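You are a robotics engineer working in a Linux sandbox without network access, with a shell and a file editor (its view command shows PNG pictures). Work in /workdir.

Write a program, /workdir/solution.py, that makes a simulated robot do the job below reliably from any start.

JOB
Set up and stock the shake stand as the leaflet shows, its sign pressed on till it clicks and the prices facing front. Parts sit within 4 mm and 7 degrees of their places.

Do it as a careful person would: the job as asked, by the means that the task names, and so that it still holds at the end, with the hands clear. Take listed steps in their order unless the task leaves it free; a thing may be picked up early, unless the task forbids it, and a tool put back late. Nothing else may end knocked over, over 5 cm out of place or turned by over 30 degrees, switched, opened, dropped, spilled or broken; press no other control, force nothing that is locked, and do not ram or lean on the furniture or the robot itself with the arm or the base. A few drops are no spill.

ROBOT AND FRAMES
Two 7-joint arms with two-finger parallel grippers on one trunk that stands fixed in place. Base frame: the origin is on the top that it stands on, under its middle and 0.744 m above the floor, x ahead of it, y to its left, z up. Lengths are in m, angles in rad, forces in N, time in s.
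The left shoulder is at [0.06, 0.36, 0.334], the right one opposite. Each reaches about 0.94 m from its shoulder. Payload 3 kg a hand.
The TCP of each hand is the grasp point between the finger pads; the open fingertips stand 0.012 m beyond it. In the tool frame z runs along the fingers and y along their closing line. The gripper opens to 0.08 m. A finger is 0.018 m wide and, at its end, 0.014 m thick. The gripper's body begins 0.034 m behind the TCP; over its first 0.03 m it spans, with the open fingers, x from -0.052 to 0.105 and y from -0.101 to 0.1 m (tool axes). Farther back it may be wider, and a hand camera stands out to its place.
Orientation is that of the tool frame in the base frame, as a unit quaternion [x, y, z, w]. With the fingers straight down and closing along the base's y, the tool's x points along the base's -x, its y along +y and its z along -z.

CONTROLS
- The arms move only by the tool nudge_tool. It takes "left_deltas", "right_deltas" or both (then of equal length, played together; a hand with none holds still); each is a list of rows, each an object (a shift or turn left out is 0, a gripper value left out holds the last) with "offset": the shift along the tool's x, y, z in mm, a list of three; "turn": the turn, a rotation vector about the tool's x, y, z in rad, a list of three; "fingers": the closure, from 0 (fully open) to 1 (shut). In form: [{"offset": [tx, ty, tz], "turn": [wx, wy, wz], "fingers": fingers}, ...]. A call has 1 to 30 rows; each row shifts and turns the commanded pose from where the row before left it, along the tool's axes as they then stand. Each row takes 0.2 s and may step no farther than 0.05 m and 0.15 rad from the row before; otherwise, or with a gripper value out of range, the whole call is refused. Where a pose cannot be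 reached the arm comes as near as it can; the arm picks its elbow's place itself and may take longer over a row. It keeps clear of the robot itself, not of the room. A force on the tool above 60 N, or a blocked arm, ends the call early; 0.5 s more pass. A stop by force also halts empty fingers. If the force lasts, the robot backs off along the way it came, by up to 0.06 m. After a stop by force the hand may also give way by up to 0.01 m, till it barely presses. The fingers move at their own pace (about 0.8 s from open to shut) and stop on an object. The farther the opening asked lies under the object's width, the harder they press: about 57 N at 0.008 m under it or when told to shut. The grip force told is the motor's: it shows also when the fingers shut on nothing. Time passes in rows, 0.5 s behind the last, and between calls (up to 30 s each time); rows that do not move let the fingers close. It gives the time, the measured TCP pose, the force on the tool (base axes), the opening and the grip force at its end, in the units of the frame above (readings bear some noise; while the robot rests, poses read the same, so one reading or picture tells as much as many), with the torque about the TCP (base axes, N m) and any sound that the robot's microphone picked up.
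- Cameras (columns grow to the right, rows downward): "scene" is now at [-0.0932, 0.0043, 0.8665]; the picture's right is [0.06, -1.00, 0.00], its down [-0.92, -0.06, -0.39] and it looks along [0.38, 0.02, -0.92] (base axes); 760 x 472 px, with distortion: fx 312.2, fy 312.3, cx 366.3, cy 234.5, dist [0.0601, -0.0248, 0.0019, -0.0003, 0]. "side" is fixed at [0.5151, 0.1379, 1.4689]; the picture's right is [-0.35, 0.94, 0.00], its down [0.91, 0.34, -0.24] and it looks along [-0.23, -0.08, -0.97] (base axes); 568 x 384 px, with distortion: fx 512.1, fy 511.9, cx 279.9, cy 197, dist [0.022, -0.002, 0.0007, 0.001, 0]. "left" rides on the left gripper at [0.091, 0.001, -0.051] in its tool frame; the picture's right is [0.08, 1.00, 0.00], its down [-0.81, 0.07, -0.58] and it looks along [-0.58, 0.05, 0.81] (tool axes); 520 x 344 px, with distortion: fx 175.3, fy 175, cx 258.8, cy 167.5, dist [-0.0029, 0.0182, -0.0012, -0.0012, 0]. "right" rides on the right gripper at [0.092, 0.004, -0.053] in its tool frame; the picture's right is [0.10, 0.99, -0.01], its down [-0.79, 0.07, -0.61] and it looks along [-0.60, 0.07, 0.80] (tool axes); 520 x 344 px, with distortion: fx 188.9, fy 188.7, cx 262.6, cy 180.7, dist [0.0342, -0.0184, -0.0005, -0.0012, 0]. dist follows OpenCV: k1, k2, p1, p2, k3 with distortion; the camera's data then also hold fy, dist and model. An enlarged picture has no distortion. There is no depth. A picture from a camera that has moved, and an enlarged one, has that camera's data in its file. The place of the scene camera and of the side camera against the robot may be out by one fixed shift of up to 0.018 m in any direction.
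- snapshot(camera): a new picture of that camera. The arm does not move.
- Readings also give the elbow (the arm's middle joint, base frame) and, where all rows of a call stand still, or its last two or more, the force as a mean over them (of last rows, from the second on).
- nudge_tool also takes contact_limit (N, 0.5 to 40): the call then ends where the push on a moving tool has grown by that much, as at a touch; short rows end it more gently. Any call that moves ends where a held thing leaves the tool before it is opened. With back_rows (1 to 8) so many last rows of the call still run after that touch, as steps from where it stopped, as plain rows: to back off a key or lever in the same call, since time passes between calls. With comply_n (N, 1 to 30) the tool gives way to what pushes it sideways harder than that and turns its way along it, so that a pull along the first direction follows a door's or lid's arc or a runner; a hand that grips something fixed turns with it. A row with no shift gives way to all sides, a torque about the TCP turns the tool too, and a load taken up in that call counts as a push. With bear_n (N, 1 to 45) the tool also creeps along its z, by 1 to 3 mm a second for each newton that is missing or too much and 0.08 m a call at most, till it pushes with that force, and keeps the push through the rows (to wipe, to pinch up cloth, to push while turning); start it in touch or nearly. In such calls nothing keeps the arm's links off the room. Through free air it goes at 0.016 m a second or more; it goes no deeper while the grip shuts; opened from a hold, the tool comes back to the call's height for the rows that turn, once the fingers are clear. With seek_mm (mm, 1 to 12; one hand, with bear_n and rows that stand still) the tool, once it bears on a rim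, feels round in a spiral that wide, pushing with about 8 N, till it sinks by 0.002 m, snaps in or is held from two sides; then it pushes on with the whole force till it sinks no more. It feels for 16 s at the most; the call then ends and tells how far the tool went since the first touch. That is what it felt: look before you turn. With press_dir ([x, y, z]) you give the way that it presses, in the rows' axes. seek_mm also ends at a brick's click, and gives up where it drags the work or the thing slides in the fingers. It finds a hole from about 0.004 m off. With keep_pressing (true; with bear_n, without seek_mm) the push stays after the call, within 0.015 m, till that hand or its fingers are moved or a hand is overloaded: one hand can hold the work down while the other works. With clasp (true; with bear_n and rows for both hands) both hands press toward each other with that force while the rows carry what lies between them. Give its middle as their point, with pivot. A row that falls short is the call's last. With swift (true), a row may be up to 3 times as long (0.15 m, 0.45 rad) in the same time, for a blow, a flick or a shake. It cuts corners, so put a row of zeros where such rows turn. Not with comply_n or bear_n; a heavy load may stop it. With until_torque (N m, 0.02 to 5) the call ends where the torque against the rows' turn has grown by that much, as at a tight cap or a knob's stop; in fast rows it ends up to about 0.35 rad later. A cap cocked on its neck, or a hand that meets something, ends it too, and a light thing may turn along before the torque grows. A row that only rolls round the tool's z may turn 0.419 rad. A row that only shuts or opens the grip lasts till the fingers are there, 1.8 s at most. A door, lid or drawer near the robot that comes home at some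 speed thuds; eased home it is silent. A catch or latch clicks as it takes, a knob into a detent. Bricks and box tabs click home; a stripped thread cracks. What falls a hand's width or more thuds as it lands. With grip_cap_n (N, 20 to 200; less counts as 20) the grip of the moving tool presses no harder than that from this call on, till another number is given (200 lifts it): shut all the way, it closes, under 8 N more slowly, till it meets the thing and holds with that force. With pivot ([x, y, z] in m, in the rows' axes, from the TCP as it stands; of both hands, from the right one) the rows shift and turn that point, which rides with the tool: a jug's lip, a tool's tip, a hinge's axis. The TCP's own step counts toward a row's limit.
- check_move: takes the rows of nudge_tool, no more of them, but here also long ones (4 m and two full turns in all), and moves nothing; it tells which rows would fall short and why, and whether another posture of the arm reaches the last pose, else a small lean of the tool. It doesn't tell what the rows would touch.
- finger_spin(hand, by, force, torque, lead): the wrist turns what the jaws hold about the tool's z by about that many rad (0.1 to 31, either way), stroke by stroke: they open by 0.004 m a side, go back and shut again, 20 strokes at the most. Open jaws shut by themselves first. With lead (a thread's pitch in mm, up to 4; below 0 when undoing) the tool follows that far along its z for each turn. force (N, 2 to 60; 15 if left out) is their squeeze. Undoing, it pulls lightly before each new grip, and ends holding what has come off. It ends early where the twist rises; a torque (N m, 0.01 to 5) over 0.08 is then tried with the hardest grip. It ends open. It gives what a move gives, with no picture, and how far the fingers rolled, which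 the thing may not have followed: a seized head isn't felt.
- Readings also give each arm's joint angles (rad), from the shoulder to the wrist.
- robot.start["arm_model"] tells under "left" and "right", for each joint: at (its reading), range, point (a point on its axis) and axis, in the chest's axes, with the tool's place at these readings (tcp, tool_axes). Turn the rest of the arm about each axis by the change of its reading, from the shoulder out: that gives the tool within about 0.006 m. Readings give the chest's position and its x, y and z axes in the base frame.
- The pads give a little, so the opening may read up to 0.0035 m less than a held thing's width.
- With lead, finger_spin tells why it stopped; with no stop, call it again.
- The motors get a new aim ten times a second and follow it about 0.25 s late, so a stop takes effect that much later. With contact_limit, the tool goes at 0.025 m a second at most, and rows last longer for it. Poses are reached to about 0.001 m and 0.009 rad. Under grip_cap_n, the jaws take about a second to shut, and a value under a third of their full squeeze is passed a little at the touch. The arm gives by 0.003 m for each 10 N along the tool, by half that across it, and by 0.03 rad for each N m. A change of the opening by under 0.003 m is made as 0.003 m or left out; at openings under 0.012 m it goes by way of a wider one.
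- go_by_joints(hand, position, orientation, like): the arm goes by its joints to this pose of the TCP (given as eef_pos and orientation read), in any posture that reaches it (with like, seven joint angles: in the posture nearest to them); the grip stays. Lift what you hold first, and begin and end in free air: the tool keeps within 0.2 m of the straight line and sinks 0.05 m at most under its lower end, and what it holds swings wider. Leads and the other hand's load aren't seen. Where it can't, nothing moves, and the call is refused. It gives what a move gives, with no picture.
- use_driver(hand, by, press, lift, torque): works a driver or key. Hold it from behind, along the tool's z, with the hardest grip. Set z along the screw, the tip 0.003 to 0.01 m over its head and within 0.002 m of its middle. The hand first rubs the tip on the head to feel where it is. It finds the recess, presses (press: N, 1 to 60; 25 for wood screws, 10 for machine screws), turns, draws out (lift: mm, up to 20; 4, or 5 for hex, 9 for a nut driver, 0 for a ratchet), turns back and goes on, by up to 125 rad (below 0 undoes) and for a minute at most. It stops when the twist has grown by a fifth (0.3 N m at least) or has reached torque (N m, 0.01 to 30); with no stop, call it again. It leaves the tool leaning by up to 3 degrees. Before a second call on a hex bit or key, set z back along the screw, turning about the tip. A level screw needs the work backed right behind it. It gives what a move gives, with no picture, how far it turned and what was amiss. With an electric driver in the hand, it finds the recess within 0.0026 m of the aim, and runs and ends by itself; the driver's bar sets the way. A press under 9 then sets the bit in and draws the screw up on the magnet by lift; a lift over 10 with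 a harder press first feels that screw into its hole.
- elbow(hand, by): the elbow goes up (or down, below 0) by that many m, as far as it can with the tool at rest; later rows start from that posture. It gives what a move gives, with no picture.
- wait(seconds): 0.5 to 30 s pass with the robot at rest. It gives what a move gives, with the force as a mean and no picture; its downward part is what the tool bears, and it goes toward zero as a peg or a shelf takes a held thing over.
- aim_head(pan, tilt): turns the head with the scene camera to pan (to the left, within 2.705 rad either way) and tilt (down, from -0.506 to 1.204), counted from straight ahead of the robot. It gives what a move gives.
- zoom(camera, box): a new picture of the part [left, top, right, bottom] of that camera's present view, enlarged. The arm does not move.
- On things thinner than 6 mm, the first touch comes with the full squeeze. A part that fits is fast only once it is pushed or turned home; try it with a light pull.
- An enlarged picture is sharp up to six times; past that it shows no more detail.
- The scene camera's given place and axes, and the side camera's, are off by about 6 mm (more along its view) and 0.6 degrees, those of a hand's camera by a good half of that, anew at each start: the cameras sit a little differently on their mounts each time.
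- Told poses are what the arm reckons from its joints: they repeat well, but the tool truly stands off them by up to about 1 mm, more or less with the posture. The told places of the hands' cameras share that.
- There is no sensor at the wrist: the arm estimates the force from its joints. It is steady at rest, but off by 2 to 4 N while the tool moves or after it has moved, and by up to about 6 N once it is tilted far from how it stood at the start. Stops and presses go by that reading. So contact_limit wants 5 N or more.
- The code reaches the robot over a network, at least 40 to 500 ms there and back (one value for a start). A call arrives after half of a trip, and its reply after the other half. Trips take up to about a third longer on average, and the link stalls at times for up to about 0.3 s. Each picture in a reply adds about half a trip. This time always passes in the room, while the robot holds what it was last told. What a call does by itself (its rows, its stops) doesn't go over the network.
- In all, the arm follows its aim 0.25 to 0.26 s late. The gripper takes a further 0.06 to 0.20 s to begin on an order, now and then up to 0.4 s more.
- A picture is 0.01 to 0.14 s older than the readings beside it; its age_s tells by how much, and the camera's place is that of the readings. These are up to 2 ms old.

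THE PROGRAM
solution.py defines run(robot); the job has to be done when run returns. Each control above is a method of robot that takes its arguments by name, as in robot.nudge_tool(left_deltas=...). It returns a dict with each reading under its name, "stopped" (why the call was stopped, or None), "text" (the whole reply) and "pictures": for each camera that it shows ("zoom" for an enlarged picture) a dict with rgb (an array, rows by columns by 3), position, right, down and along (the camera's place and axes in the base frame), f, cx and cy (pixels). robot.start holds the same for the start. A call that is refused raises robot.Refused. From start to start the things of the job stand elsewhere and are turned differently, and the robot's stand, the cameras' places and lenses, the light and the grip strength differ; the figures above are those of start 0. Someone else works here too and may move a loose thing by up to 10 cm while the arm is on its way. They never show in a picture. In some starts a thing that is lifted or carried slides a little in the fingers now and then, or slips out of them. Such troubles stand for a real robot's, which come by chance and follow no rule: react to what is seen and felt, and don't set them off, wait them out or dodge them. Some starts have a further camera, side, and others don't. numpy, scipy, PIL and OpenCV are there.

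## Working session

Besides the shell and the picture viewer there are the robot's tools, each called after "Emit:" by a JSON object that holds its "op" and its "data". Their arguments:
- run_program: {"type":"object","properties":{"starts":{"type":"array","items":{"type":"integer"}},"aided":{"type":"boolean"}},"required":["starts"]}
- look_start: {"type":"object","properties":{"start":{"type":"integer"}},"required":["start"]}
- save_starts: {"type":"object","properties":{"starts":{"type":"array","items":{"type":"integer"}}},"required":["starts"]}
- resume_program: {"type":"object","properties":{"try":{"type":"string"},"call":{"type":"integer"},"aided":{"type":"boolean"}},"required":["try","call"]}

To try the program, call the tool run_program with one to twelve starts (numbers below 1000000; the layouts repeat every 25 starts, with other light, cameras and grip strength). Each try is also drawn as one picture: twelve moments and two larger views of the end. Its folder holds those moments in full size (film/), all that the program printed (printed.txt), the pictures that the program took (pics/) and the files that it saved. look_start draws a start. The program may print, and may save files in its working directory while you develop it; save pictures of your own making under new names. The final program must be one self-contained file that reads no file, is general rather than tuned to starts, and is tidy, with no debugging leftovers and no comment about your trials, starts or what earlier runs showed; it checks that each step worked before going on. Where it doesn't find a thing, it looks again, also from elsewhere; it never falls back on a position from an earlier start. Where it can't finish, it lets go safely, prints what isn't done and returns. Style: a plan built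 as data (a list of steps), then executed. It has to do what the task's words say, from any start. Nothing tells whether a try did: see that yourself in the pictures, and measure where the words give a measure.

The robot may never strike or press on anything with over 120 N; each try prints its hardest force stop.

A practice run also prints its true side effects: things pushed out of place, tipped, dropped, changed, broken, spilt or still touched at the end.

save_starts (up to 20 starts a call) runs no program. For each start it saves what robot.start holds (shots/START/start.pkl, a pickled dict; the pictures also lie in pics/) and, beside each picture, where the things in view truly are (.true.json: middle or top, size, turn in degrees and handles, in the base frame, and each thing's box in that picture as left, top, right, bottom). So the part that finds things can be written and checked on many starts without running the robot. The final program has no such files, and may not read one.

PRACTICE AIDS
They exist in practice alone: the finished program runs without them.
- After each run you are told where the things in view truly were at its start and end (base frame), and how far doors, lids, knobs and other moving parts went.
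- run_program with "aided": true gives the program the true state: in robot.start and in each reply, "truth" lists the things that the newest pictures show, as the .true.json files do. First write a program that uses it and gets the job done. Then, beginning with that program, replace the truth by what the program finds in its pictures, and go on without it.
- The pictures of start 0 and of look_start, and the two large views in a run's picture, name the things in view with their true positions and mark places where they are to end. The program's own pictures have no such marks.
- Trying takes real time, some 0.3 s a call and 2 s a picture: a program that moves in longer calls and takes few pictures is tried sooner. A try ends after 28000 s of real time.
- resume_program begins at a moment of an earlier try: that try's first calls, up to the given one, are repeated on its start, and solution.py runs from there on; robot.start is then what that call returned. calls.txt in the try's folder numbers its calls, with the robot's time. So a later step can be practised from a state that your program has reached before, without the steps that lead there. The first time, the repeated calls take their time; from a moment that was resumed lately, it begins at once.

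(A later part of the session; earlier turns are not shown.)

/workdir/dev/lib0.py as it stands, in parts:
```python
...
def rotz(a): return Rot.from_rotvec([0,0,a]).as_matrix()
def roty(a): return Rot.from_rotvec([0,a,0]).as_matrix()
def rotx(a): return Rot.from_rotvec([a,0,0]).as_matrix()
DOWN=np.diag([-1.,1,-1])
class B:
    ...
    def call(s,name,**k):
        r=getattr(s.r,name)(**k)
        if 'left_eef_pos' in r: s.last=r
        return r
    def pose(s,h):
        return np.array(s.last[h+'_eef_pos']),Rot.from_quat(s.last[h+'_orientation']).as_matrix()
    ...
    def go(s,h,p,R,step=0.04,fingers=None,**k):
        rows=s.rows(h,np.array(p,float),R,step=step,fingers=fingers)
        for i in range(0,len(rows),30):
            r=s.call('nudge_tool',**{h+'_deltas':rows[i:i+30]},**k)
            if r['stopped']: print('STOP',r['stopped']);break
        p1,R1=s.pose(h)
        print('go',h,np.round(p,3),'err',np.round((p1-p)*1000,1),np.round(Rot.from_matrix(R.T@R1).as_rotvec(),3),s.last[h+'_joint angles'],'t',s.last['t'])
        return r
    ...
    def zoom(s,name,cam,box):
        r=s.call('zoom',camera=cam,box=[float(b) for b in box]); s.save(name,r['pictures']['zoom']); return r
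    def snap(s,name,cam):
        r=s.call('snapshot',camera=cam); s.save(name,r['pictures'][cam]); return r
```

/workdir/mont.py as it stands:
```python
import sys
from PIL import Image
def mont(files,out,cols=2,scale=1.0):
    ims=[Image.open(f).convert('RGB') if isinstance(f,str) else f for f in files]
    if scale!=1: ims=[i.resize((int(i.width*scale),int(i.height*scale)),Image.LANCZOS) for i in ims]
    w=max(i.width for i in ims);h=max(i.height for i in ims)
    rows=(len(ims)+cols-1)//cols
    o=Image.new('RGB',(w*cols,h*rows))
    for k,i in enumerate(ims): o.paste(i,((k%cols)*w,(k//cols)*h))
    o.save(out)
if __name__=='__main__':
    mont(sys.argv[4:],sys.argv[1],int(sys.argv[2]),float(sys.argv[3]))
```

View /workdir/v/a.png

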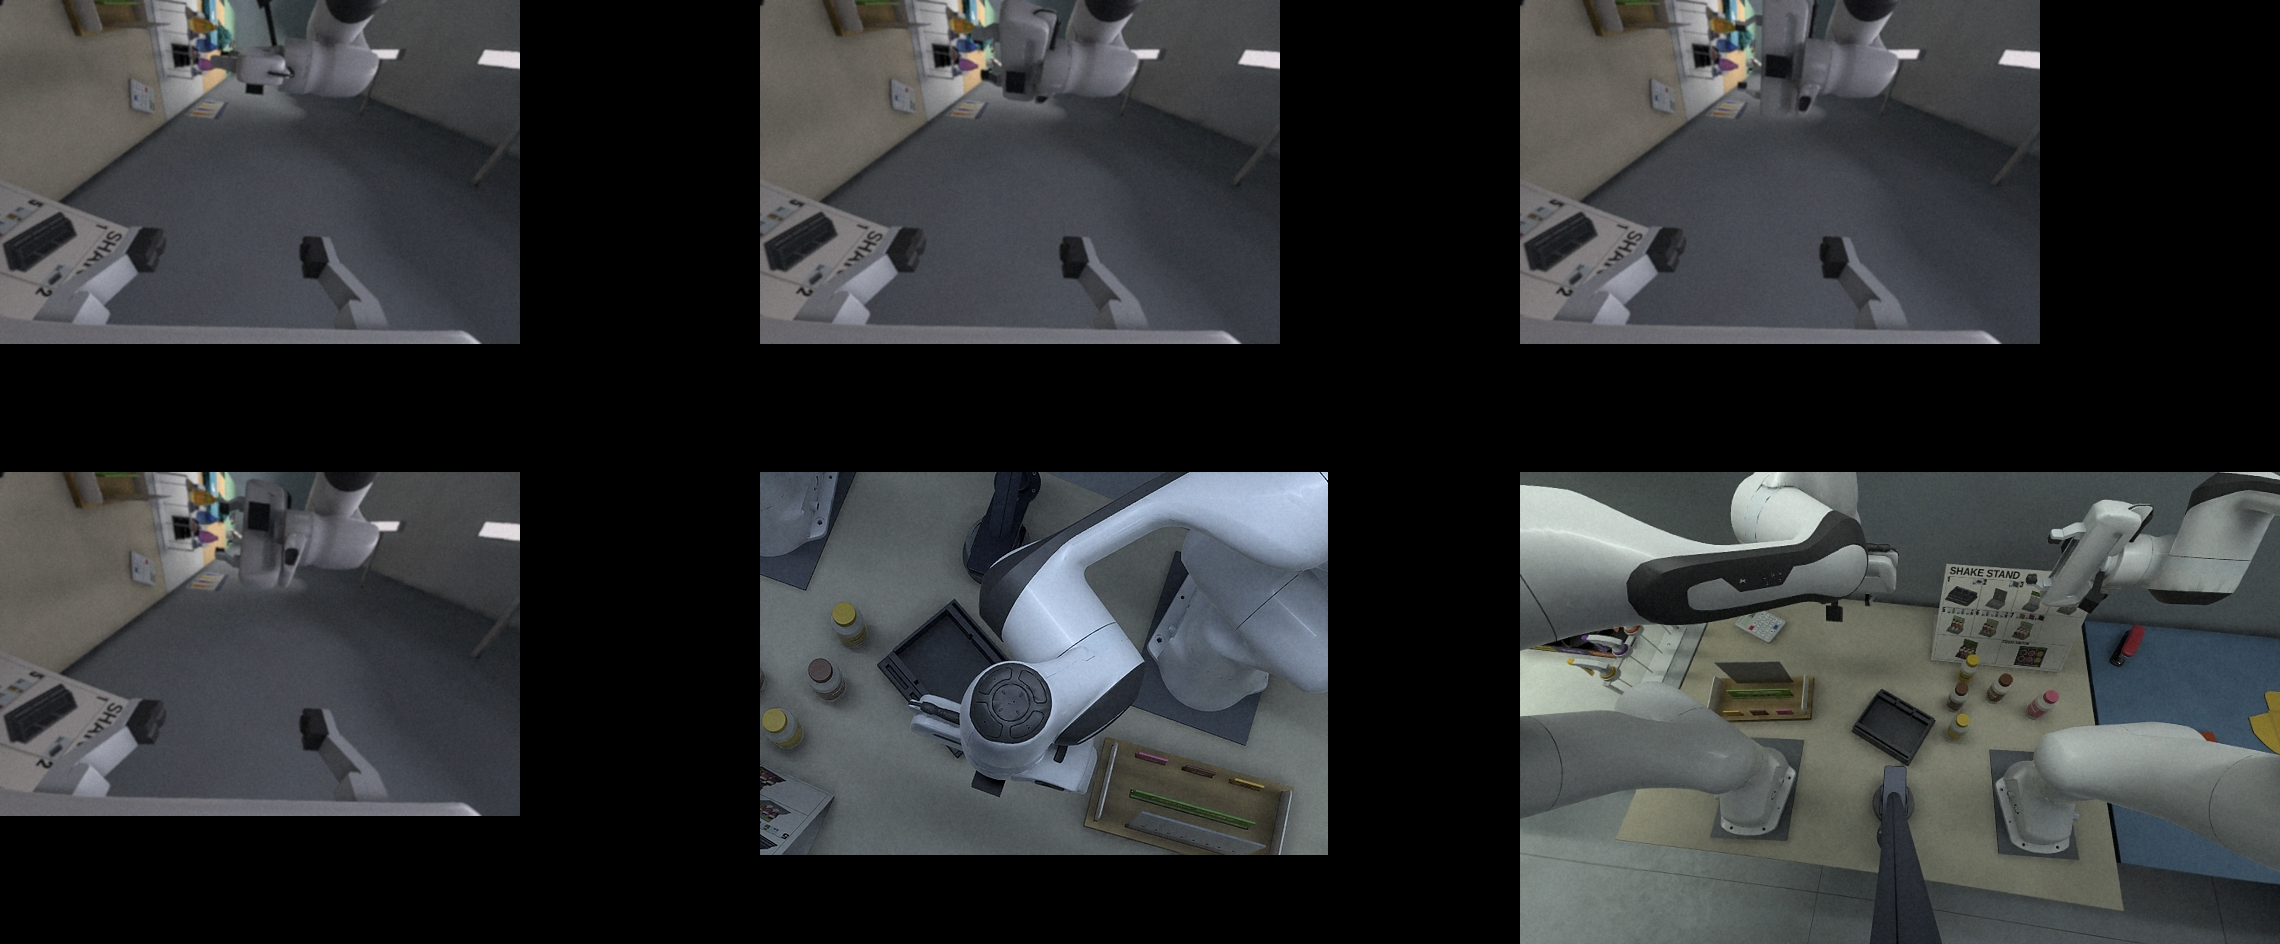

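```bash
cd /workdir; cat >> dev/lib0.py <<'E'
    def camera(s,h):
        st=s.r.start; pic=st['pictures'][h]
        p0=np.array(st[h+'_eef_pos']);R0=Rot.from_quat(st[h+'_orientation']).as_matrix()
        A=np.array([pic['right'],pic['down'],pic['along']]).T
        return R0.T@(pic['position']-p0),R0.T@A,pic
    def zoom_at(s,name,h,P,rad):
        if h in('left','right'):
            c,A,pic=s.camera(h); p,R=s.pose(h); c=p+R@c; A=R@A
        else:
            pic=s.r.start['pictures'][h]; c=pic['position'];A=np.array([pic['right'],pic['down'],pic['along']]).T
        q=A.T@(np.array(P)-c)
        uv=cv2.projectPoints(q[None],np.zeros(3),np.zeros(3),np.array([[pic['f'],0,pic['cx']],[0,pic['fy'],pic['cy']],[0,0,1]]),pic['dist'])[0].ravel()
        r=pic['f']*rad/q[2]; H,W=pic['rgb'].shape[:2]
        try:
            return s.zoom(name,h,[max(0,uv[0]-r*W/H),max(0,uv[1]-r),min(W,uv[0]+r*W/H),min(H,uv[1]+r)])
        except s.r.Refused as e: print(name,'refused',e,uv)
E
cat > dev/e2.py <<'E'
def run(robot):
    b=B(robot)
    r=b.go('right',[0.40,-0.25,0.42],rotx(np.radians(90))@rotz(0)@DOWN)
    c,A,_=b.camera('right');p,R=b.pose('right');c=p+R@c
    P=np.array([c[0]+0.15,0.25,c[2]-0.05])
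    a=np.arctan2(P[1]-c[1],P[0]-c[0])-np.pi/2
    for k,ang in enumerate([0,np.pi/2,-np.pi/2]):
        b.go('left',P,rotz(a)@DOWN)
        b.go('left',P,rotz(a+ang)@DOWN)
        b.zoom_at('h%d_a'%k,'right',P+[0,0,0.1],0.2)
        b.zoom_at('h%d_b'%k,'right',P+[-0.02*(k==0),0,0.05],0.11)
        b.zoom_at('h%d_c'%k,'right',P+[0,0,0.02],0.06)
    b.go('left',P,rotz(a+ang)@DOWN,fingers=0.8)
    b.call('wait',seconds=1)
    b.zoom_at('h3_c','right',P+[0,0,0.02],0.06)
    b.go('right',[0.45,-0.45,0.42],DOWN)
    def pr(t,r): print(t,r['t'],r['left_eef_pos'],r['left_orientation'],r['left_contact_force'],r['left_opening'])
    r=b.go('left',[0.40,0.1,0.3],DOWN,fingers=0); pr('a',r)
    for i in range(3): pr('wait',b.call('wait',seconds=0.5))
    for i in range(3): pr('zero',b.call('nudge_tool',left_deltas=[{}]))
    for i in range(5): pr('y+.3',b.call('nudge_tool',left_deltas=[{'offset':[0,0.3,0]}]))
    for i in range(5): pr('y-.3',b.call('nudge_tool',left_deltas=[{'offset':[0,-0.3,0]}]))
    for i in range(3):
        pr('y+',b.call('nudge_tool',left_deltas=[{'offset':[20,30,10]}]*2))
        pr('y-',b.call('nudge_tool',left_deltas=[{'offset':[-20,-30,-10]}]*2))
    for i in range(2):
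        pr('y+s',b.call('nudge_tool',left_deltas=[{'offset':[20,30,10]}]*2+[{}]*3))
        pr('y-s',b.call('nudge_tool',left_deltas=[{'offset':[-20,-30,-10]}]*2+[{}]*3))
    r=b.snap('s','left'); print(r['text'],list(r))
    Bc=np.array([0.211,0.008,0.02])
    for k,yaw in enumerate([-30,-75,-120,-165,-210]):
        R=rotz(np.radians(yaw))@roty(np.radians(15))@DOWN
        c,A,_=b.camera('left')
        d=R@np.array([-0.5,0,0.87])
        b.go('left',Bc-0.26*d-R@c,R)
        b.snap('base%d_f'%k,'left')
        b.zoom_at('base%d'%k,'left',Bc,0.11)
        for j,(u,v) in enumerate([(-1,-1),(1,-1),(-1,1),(1,1)]):
            b.zoom_at('base%d_%d'%(k,j),'left',Bc+rotz(np.radians(61))@[u*0.05,v*0.055,0],0.04)
E
cat dev/lib0.py dev/e2.py > solution.py
```

```text
(no output)
```

Emit:
{"op": "run_program", "data": {"starts": [0]}}

```text
start 0: the program ran to its end; ended at 79 s after 83 calls; force stops 0; side effects: none; picture: runs/004_start0/film.png
truly, at the start (base frame, m): stand base middle [0.211, 0.008, 0.018], turned 61.0 degrees; punched back panel middle [0.323, 0.4, 0.072], turned -85.0 degrees; lane divider middle [0.266, 0.523, 0.029], turned 95.0 degrees; lane divider middle [0.286, 0.269, 0.029], turned 95.0 degrees; price ticket middle [0.224, 0.392, 0.021], turned 95.0 degrees; shake bottle middle [0.287, -0.166, 0.054], turned -8.0 degrees; shake bottle middle [0.321, -0.284, 0.054], turned -148.0 degrees; price ticket middle [0.229, 0.321, 0.021], turned 95.0 degrees; shake bottle middle [0.147, -0.44, 0.054], turned 87.0 degrees; shake bottle middle [0.277, -0.395, 0.054], turned -165.0 degrees; price ticket middle [0.218, 0.462, 0.021], turned 95.0 degrees; shake bottle middle [0.199, -0.165, 0.054], turned 156.0 degrees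; shake bottle middle [0.376, -0.199, 0.054], turned 61.0 degrees; header sign middle [0.28, 0.396, 0.029], turned 95.0 degrees; stand leaflet middle [0.515, -0.3, 0.12], turned -94.0 degrees
truly, at the end (base frame, m): stand base middle [0.211, 0.008, 0.018], turned 61.0 degrees; punched back panel middle [0.323, 0.4, 0.072], turned -85.0 degrees; lane divider middle [0.266, 0.523, 0.029], turned 95.0 degrees; lane divider middle [0.286, 0.269, 0.029], turned 95.0 degrees; price ticket middle [0.224, 0.392, 0.021], turned 95.0 degrees; shake bottle middle [0.287, -0.166, 0.054], turned -8.0 degrees; shake bottle middle [0.321, -0.284, 0.054], turned -148.0 degrees; price ticket middle [0.229, 0.321, 0.021], turned 95.0 degrees; shake bottle middle [0.147, -0.44, 0.054], turned 87.0 degrees; shake bottle middle [0.277, -0.395, 0.054], turned -165.0 degrees; price ticket middle [0.218, 0.462, 0.021], turned 95.0 degrees; shake bottle middle [0.199, -0.165, 0.054], turned 156.0 degrees; shake bottle middle [0.376, -0.199, 0.054], turned 61.0 degrees; header sign middle [0.28, 0.396, 0.029], turned 95.0 degrees; stand leaflet middle [0.515, -0.3, 0.12], turned -94.0 degrees; slotted block middle [0.276, 0.396, 0.004], turned -85.0 degrees
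0.002, 0.0] [-0.4, 1.2, 1.8] 0.08
zero 36.4 [0.4005, 0.0999, 0.301] [0.0, 1.0, -0.002, 0.0] [-0.6, 1.0, 1.8] 0.08
zero 37.3 [0.4005, 0.0999, 0.301] [0.0, 1.0, -0.002, 0.0] [-0.6, 1.0, 1.9] 0.08
y+.3 38.1 [0.4005, 0.0999, 0.301] [0.0, 1.0, -0.002, 0.0] [-0.6, 1.1, 1.9] 0.08
y+.3 38.9 [0.4005, 0.0999, 0.301] [0.0, 1.0, -0.002, 0.0] [-0.6, 1.1, 1.9] 0.08
y+.3 39.7 [0.4005, 0.0999, 0.301] [0.0, 1.0, -0.002, 0.0] [-0.6, 1.0, 1.9] 0.08
y+.3 40.6 [0.4007, 0.1008, 0.301] [0.0, 1.0, -0.002, 0.0] [-0.9, -0.5, 2.0] 0.08
y+.3 41.5 [0.4007, 0.1008, 0.301] [0.0, 1.0, -0.002, 0.0] [-1.0, -0.6, 2.0] 0.08
y-.3 42.3 [0.4007, 0.1008, 0.301] [0.0, 1.0, -0.002, 0.0] [-0.9, -0.4, 2.0] 0.08
y-.3 43.1 [0.4007, 0.1008, 0.301] [0.0, 1.0, -0.002, 0.0] [-0.8, -0.3, 2.0] 0.08
y-.3 44.1 [0.4007, 0.0997, 0.301] [0.0, 1.0, -0.002, 0.0] [-2.0, 0.9, 0.5] 0.08
y-.3 45.0 [0.4007, 0.0998, 0.301] [0.0, 1.0, -0.002, 0.0] [-2.0, 0.8, 0.5] 0.08
y-.3 46.0 [0.4007, 0.0998, 0.301] [0.0, 1.0, -0.002, 0.0] [-1.9, 0.8, 0.5] 0.08
y+ 47.0 [0.3603, 0.1591, 0.2806] [0.0, 1.0, -0.004, 0.001] [-2.0, 0.0, 2.4] 0.08
y- 48.0 [0.4004, 0.0994, 0.3016] [0.0, 1.0, -0.001, -0.001] [-1.3, 1.3, -0.1] 0.08
y+ 49.2 [0.3599, 0.159, 0.2804] [0.0, 1.0, -0.003, 0.001] [-0.1, -1.0, 1.9] 0.08
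y- 50.2 [0.4002, 0.0991, 0.3013] [0.0, 1.0, -0.001, -0.001] [-1.2, 0.3, 2.3] 0.08
y+ 51.2 [0.3596, 0.1593, 0.2799] [0.0, 1.0, -0.004, 0.001] [-1.6, 0.7, 2.9] 0.08
y- 52.2 [0.4007, 0.0987, 0.3006] [0.0, 1.0, 0.0, -0.001] [-0.6, 0.5, -0.9] 0.08
y+s 53.9 [0.3604, 0.1592, 0.2804] [0.0, 1.0, -0.002, 0.0] [-1.6, -0.3, 1.4] 0.08
y-s 55.5 [0.4004, 0.099, 0.3009] [0.0, 1.0, -0.002, 0.0] [-1.6, -0.6, 1.5] 0.08
y+s 57.1 [0.36, 0.1589, 0.2804] [0.0, 1.0, -0.002, 0.0] [0.1, 0.2, 0.3] 0.08
y-s 58.8 [0.4003, 0.0988, 0.301] [0.0, 1.0, -0.002, 0.0] [-1.8, 1.7, 1.5] 0.08
taken ['stopped', 'text', 'taken', 'pictures']
go left [0.218 0.004 0.2  ] err [ 0.6 -0.1 -0.2] [ 0.001 -0.001  0.001] [0.71, -0.154, 0.393, 2.574, 0.246, 0.946, 0.4] t 60.9
go left [0.213 0.    0.2  ] err [-0.6 -0.2  0.4] [ 0.     0.001 -0.004] [0.764, -0.129, 0.419, 2.539, 0.023, 0.983, -0.147] t 64.9
go left [0.207 0.001 0.2  ] err [ 0.3  0.5 -0.1] [-0.005  0.002  0.006] [0.827, -0.19, 0.429, 2.621, -0.159, 0.871, -0.742] t 68.9
go left [0.203 0.006 0.2  ] err [ 0.7  0.1 -0. ] [ 0.001 -0.005 -0.001] [0.918, -0.29, 0.354, 2.765, -0.26, 0.654, -1.412] t 72.7
go left [0.204 0.012 0.2  ] err [-0.2 -0.6  0.5] [ 0.002  0.001 -0.003] [1.072, -0.358, 0.136, 2.899, -0.304, 0.408, -2.19] t 76.6
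```

```bash
cd /workdir/runs/004_start0; cut -c1-300 printed.txt;  python3 ../../mont.py ../../v/a.png 3 1.2 h?_?.png
```

```text
go right [ 0.4  -0.25  0.42] err [ 0.7 -0.4  0.8] [-0.     0.001  0.001] [0.133, -0.489, -0.426, 2.7, 1.265, 1.646, -0.663] t 3.3
go left [0.459 0.25  0.375] err [ 0.2 -0.8  0.5] [-0.002  0.     0.   ] [0.335, -0.44, -0.058, 2.409, -0.028, 1.173, 0.031] t 6.1
go left [0.459 0.25  0.375] err [-0.8  0.3 -0.5] [-0.002 -0.002  0.   ] [0.335, -0.443, -0.059, 2.414, -0.028, 1.169, 0.03] t 7.7
go left [0.459 0.25  0.375] err [0.4 0.3 0.3] [-0.002  0.     0.   ] [0.335, -0.442, -0.059, 2.41, -0.028, 1.173, 0.03] t 9.5
go left [0.459 0.25  0.375] err [ 0.3  0.4 -0.1] [ 0.001  0.006 -0.003] [0.056, -0.449, 0.187, 2.41, 0.093, 1.175, 1.497] t 12.8
go left [0.459 0.25  0.375] err [ 0.2  0.6 -0.1] [0.004 0.001 0.002] [0.34, -0.44, -0.066, 2.41, -0.026, 1.173, 0.023] t 17.0
go left [0.459 0.25  0.375] err [0.  0.3 0.8] [-0.001  0.004  0.002] [0.625, -0.464, -0.316, 2.407, -0.154, 1.185, -1.438] t 20.2
go left [0.459 0.25  0.375] err [-0.3  0.4 -0.8] [ 0.002  0.004 -0.001] [0.625, -0.464, -0.316, 2.409, -0.154, 1.182, -1.435] t 22.5
go right [ 0.45 -0.45  0.42] err [-1.1  0.  -0.4] [ 0.002 -0.002 -0.002] [-0.18, -0.506, -0.038, 2.349, -0.021, 1.297, -0.209] t 27.7
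go left [0.4 0.1 0.3] err [ 0.5 -0.2  0.9] [ 0.002  0.    -0.004] [0.452, -0.328, 0.194, 2.503, 0.079, 0.962, 0.595] t 31.4
a 31.4 [0.4005, 0.0998, 0.3009] [-0.002, 1.0, -0.001, 0.0] [-0.5, 1.2, 1.8] 0.08
wait 32.5 [0.4005, 0.0999, 0.301] [0.0, 1.0, -0.002, 0.0] [-0.6, 1.1, 1.9] 0.08
wait 33.6 [0.4005, 0.0999, 0.301] [0.0, 1.0, -0.002, 0.0] [-0.6, 1.1, 1.8] 0.08
wait 34.8 [0.4005, 0.0999, 0.301] [0.0, 1.0, -0.002, 0.0] [-0.6, 1.2, 1.9] 0.08
zero 35.6 [0.4005, 0.0999, 0.301] [0.0, 1.0, -0.002, 0.0] [-0.4, 1.2, 1.8] 0.08
zero 36.4 [0.4005, 0.0999, 0.301] [0.0, 1.0, -0.002, 0.0] [-0.6, 1.0, 1.8] 0.08
zero 37.3 [0.4005, 0.0999, 0.301] [0.0, 1.0, -0.002, 0.0] [-0.6, 1.0, 1.9] 0.08
y+.3 38.1 [0.4005, 0.0999, 0.301] [0.0, 1.0, -0.002, 0.0] [-0.6, 1.1, 1.9] 0.08
y+.3 38.9 [0.4005, 0.0999, 0.301] [0.0, 1.0, -0.002, 0.0] [-0.6, 1.1, 1.9] 0.08
y+.3 39.7 [0.4005, 0.0999, 0.301] [0.0, 1.0, -0.002, 0.0] [-0.6, 1.0, 1.9] 0.08
y+.3 40.6 [0.4007, 0.1008, 0.301] [0.0, 1.0, -0.002, 0.0] [-0.9, -0.5, 2.0] 0.08
y+.3 41.5 [0.4007, 0.1008, 0.301] [0.0, 1.0, -0.002, 0.0] [-1.0, -0.6, 2.0] 0.08
y-.3 42.3 [0.4007, 0.1008, 0.301] [0.0, 1.0, -0.002, 0.0] [-0.9, -0.4, 2.0] 0.08
y-.3 43.1 [0.4007, 0.1008, 0.301] [0.0, 1.0, -0.002, 0.0] [-0.8, -0.3, 2.0] 0.08
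y-.3 44.1 [0.4007, 0.0997, 0.301] [0.0, 1.0, -0.002, 0.0] [-2.0, 0.9, 0.5] 0.08
y-.3 45.0 [0.4007, 0.0998, 0.301] [0.0, 1.0, -0.002, 0.0] [-2.0, 0.8, 0.5] 0.08
y-.3 46.0 [0.4007, 0.0998, 0.301] [0.0, 1.0, -0.002, 0.0] [-1.9, 0.8, 0.5] 0.08
y+ 47.0 [0.3603, 0.1591, 0.2806] [0.0, 1.0, -0.004, 0.001] [-2.0, 0.0, 2.4] 0.08
y- 48.0 [0.4004, 0.0994, 0.3016] [0.0, 1.0, -0.001, -0.001] [-1.3, 1.3, -0.1] 0.08
y+ 49.2 [0.3599, 0.159, 0.2804] [0.0, 1.0, -0.003, 0.001] [-0.1, -1.0, 1.9] 0.08
y- 50.2 [0.4002, 0.0991, 0.3013] [0.0, 1.0, -0.001, -0.001] [-1.2, 0.3, 2.3] 0.08
y+ 51.2 [0.3596, 0.1593, 0.2799] [0.0, 1.0, -0.004, 0.001] [-1.6, 0.7, 2.9] 0.08
y- 52.2 [0.4007, 0.0987, 0.3006] [0.0, 1.0, 0.0, -0.001] [-0.6, 0.5, -0.9] 0.08
y+s 53.9 [0.3604, 0.1592, 0.2804] [0.0, 1.0, -0.002, 0.0] [-1.6, -0.3, 1.4] 0.08
y-s 55.5 [0.4004, 0.099, 0.3009] [0.0, 1.0, -0.002, 0.0] [-1.6, -0.6, 1.5] 0.08
y+s 57.1 [0.36, 0.1589, 0.2804] [0.0, 1.0, -0.002, 0.0] [0.1, 0.2, 0.3] 0.08
y-s 58.8 [0.4003, 0.0988, 0.301] [0.0, 1.0, -0.002, 0.0] [-1.8, 1.7, 1.5] 0.08
taken ['stopped', 'text', 'taken', 'pictures']
go left [0.218 0.004 0.2  ] err [ 0.6 -0.1 -0.2] [ 0.001 -0.001  0.001] [0.71, -0.154, 0.393, 2.574, 0.246, 0.946, 0.4] t 60.9
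go left [0.213 0.    0.2  ] err [-0.6 -0.2  0.4] [ 0.     0.001 -0.004] [0.764, -0.129, 0.419, 2.539, 0.023, 0.983, -0.147] t 64.9
go left [0.207 0.001 0.2  ] err [ 0.3  0.5 -0.1] [-0.005  0.002  0.006] [0.827, -0.19, 0.429, 2.621, -0.159, 0.871, -0.742] t 68.9
go left [0.203 0.006 0.2  ] err [ 0.7  0.1 -0. ] [ 0.001 -0.005 -0.001] [0.918, -0.29, 0.354, 2.765, -0.26, 0.654, -1.412] t 72.7
go left [0.204 0.012 0.2  ] err [-0.2 -0.6  0.5] [ 0.002  0.001 -0.003] [1.072, -0.358, 0.136, 2.899, -0.304, 0.408, -2.19] t 76.6
```

View /workdir/v/a.png

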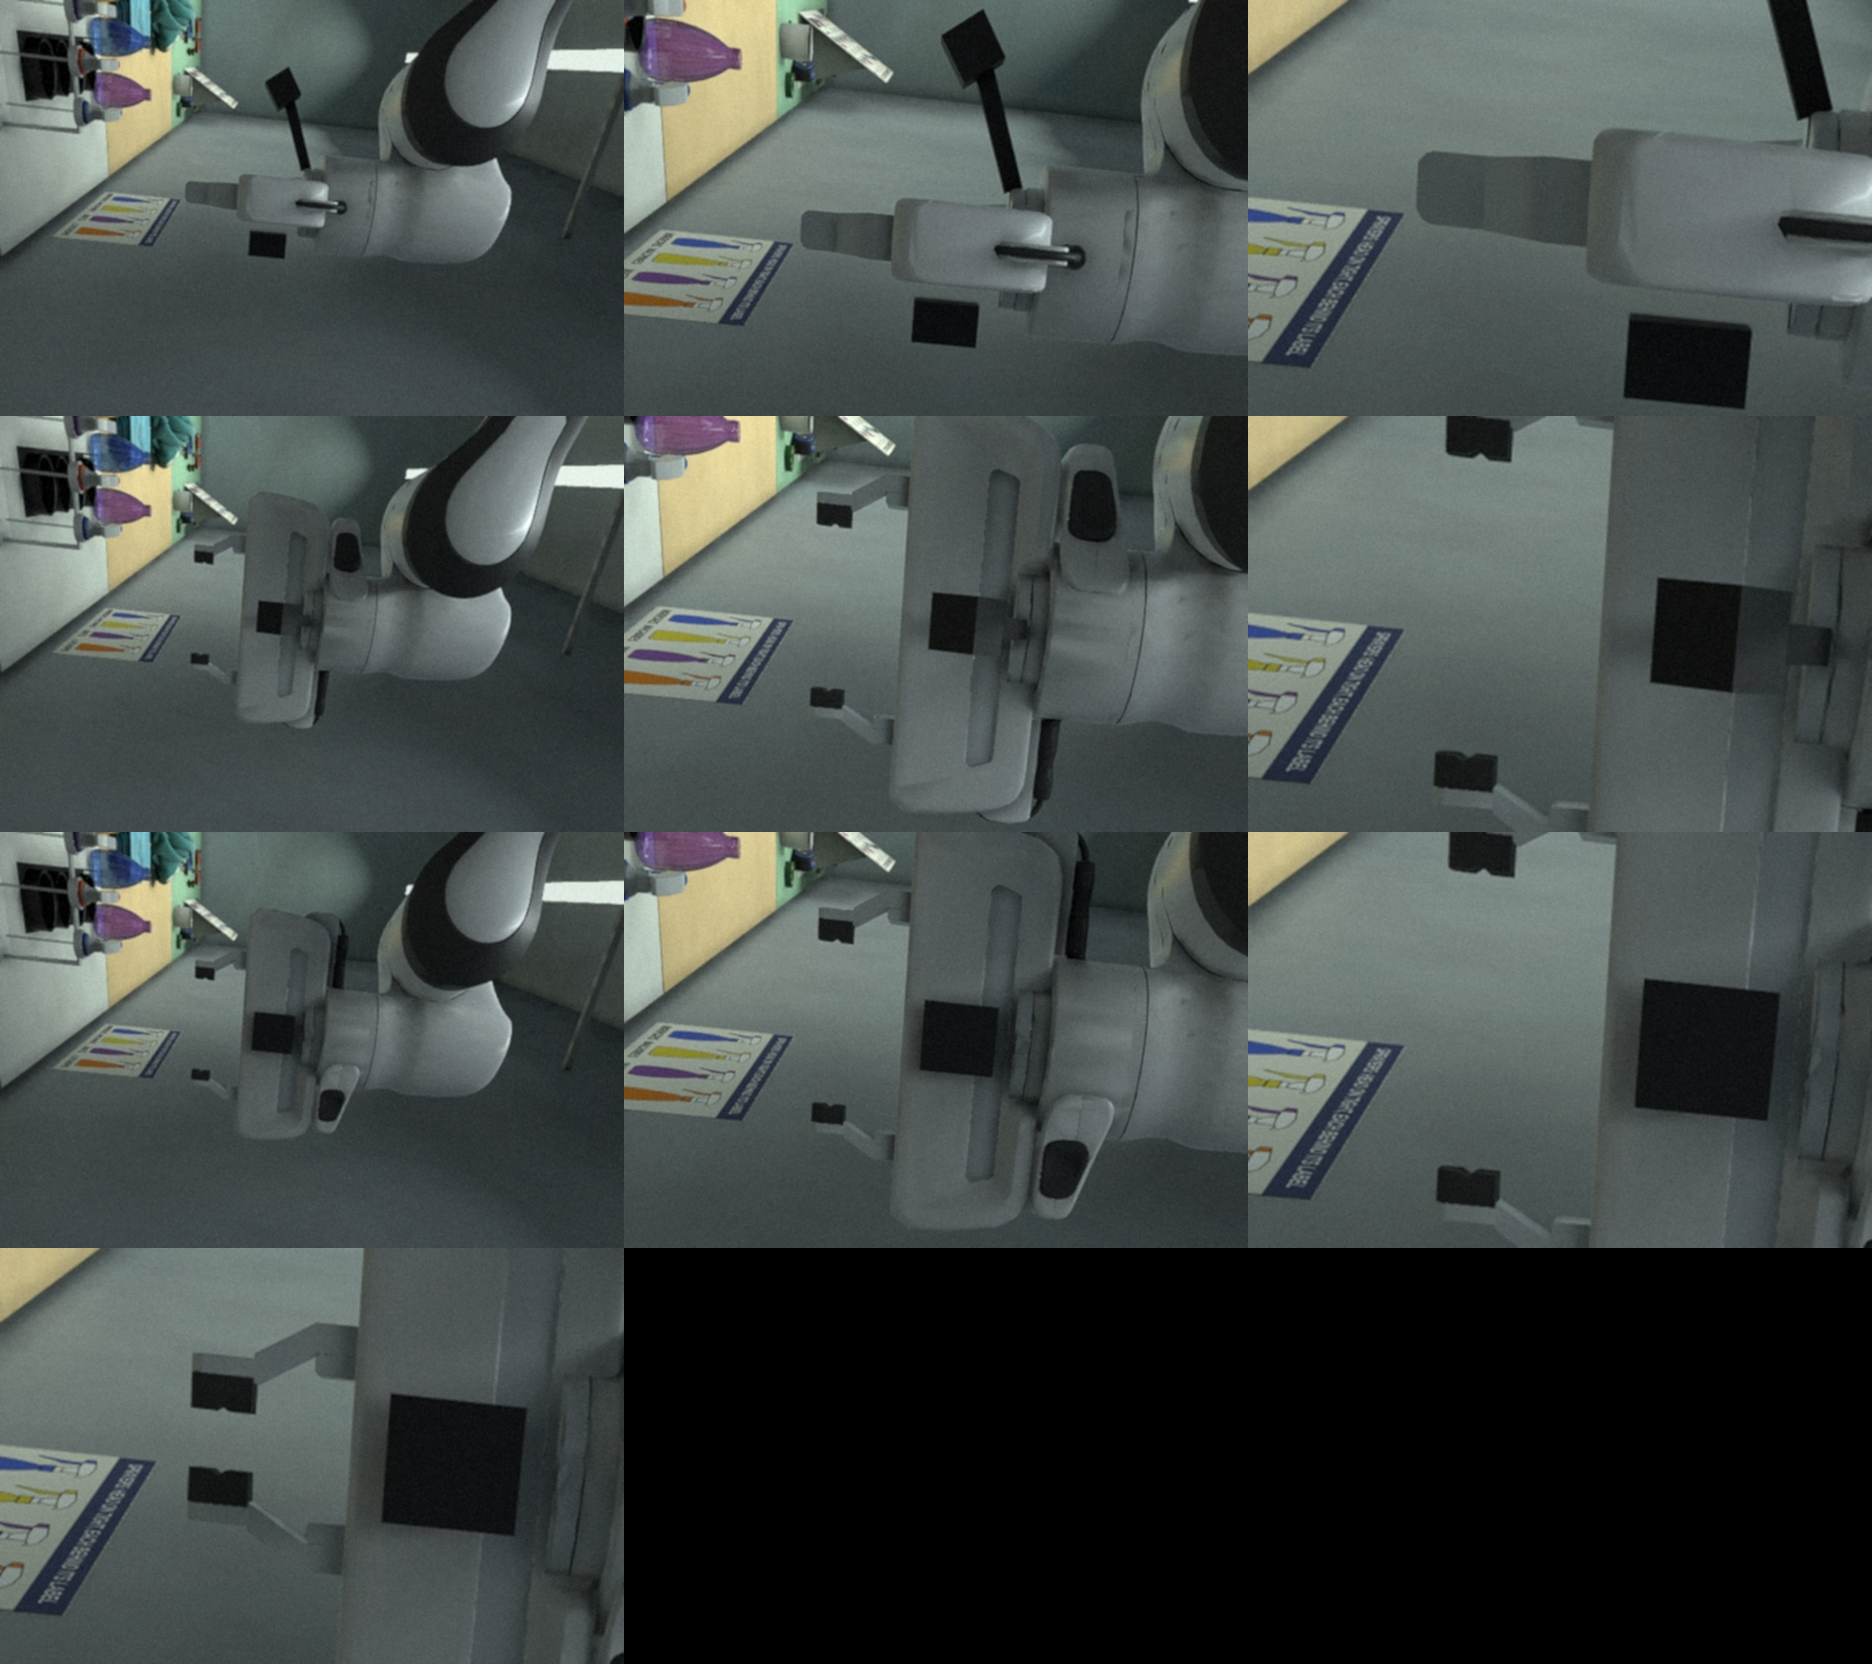

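```bash
cd /workdir; cat > dev/tools.py <<'E'
import numpy as np, cv2, pickle
from PIL import Image
from scipy.spatial.transform import Rotation as Rot
def load(f): return pickle.load(open(f,'rb'))
def axes(p): return np.array([p['right'],p['down'],p['along']]).T
def proj(p,P):
    q=(np.asarray(P,float).reshape(-1,3)-p['position'])@axes(p)
    K=np.array([[p['f'],0,p['cx']],[0,p.get('fy',p['f']),p['cy']],[0,0,1]])
    x=q[:,0]/q[:,2];y=q[:,1]/q[:,2]
    if 'dist' in p:
        k1,k2,p1,p2,k3=p['dist'];r=x*x+y*y;g=1+k1*r+k2*r*r
        x,y=x*g+2*p1*x*y+p2*(r+2*x*x),y*g+p1*(r+2*y*y)+2*p2*x*y
    return np.c_[x*K[0,0]+K[0,2],y*K[1,1]+K[1,2]]
def rect(p,o,u,v,ur,vr,res=0.00025,grid=0.01,gain=1):
    us=np.arange(ur[0],ur[1],res);vs=np.arange(vr[0],vr[1],res)
    U,V=np.meshgrid(us,vs)
    P=o+U[...,None]*u+V[...,None]*v
    uv=proj(p,P).reshape(*U.shape,2).astype(np.float32)
    im=cv2.remap(p['rgb'],uv[...,0],uv[...,1],cv2.INTER_CUBIC)
    im=np.clip(im*float(gain),0,255).astype(np.uint8)
    if grid:
        ov=im.copy()
        for g in np.arange(np.ceil(ur[0]/grid),ur[1]/grid):
            x=int(round((g*grid-ur[0])/res));cv2.line(ov,(x,0),(x,len(vs)),(255,255,0) if g%5 else (255,0,0),1)
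        for g in np.arange(np.ceil(vr[0]/grid),vr[1]/grid):
            y=int(round((g*grid-vr[0])/res));cv2.line(ov,(0,y),(len(us),y),(255,255,0) if g%5 else (255,0,0),1)
        im=cv2.addWeighted(im,0.75,ov,0.25,0)
        for g in np.arange(np.ceil(ur[0]/grid),ur[1]/grid):
            if g%2==0: cv2.putText(im,str(int(round(g*grid*1000))),(int((g*grid-ur[0])/res)-8,12),0,0.4,(0,255,255))
        for g in np.arange(np.ceil(vr[0]/grid),vr[1]/grid):
            if g%2==0: cv2.putText(im,str(int(round(g*grid*1000))),(0,int((g*grid-vr[0])/res)+4),0,0.4,(0,255,255))
    return im
def pose(st,h): return np.array(st[h+'_eef_pos']),Rot.from_quat(st[h+'_orientation']).as_matrix()
def rotz(a): return Rot.from_rotvec([0,0,a]).as_matrix()
E
python3 - <<'E'
import sys; sys.path.insert(0,'dev')
from tools import *
from mont import mont
d='runs/004_start0/'
ims=[]
p=load(d+'h0_a.pkl');o,R=pose(p['state'],'left')
ims.append(rect(p,o,R[:,0],R[:,2],(-0.08,0.16),(-0.3,0.03),res=0.0004))
p=load(d+'h0_b.pkl');o,R=pose(p['state'],'left')
ims.append(rect(p,o,R[:,0],R[:,2],(-0.06,0.12),(-0.18,0.03),res=0.00025))
p=load(d+'h2_b.pkl');o,R=pose(p['state'],'left')
ims.append(rect(p,o,R[:,1],R[:,2],(-0.11,0.11),(-0.18,0.03),res=0.0003))
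p=load(d+'h3_c.pkl');o,R=pose(p['state'],'left');print(p['state']['left_opening'])
ims.append(rect(p,o,R[:,1],R[:,2],(-0.04,0.04),(-0.06,0.02),res=0.00011,grid=0.005))
mont([Image.fromarray(i) for i in ims],'v/a.png',2)
ims=[Image.fromarray(np.clip(np.array(Image.open(d+'base%d.png'%k))*1.8,0,255).astype(np.uint8)) for k in range(5)]+[Image.open(d+'base0_f.png')]
mont(ims,'v/b.png',2,1.7)
E
```

```text
0.0158
```

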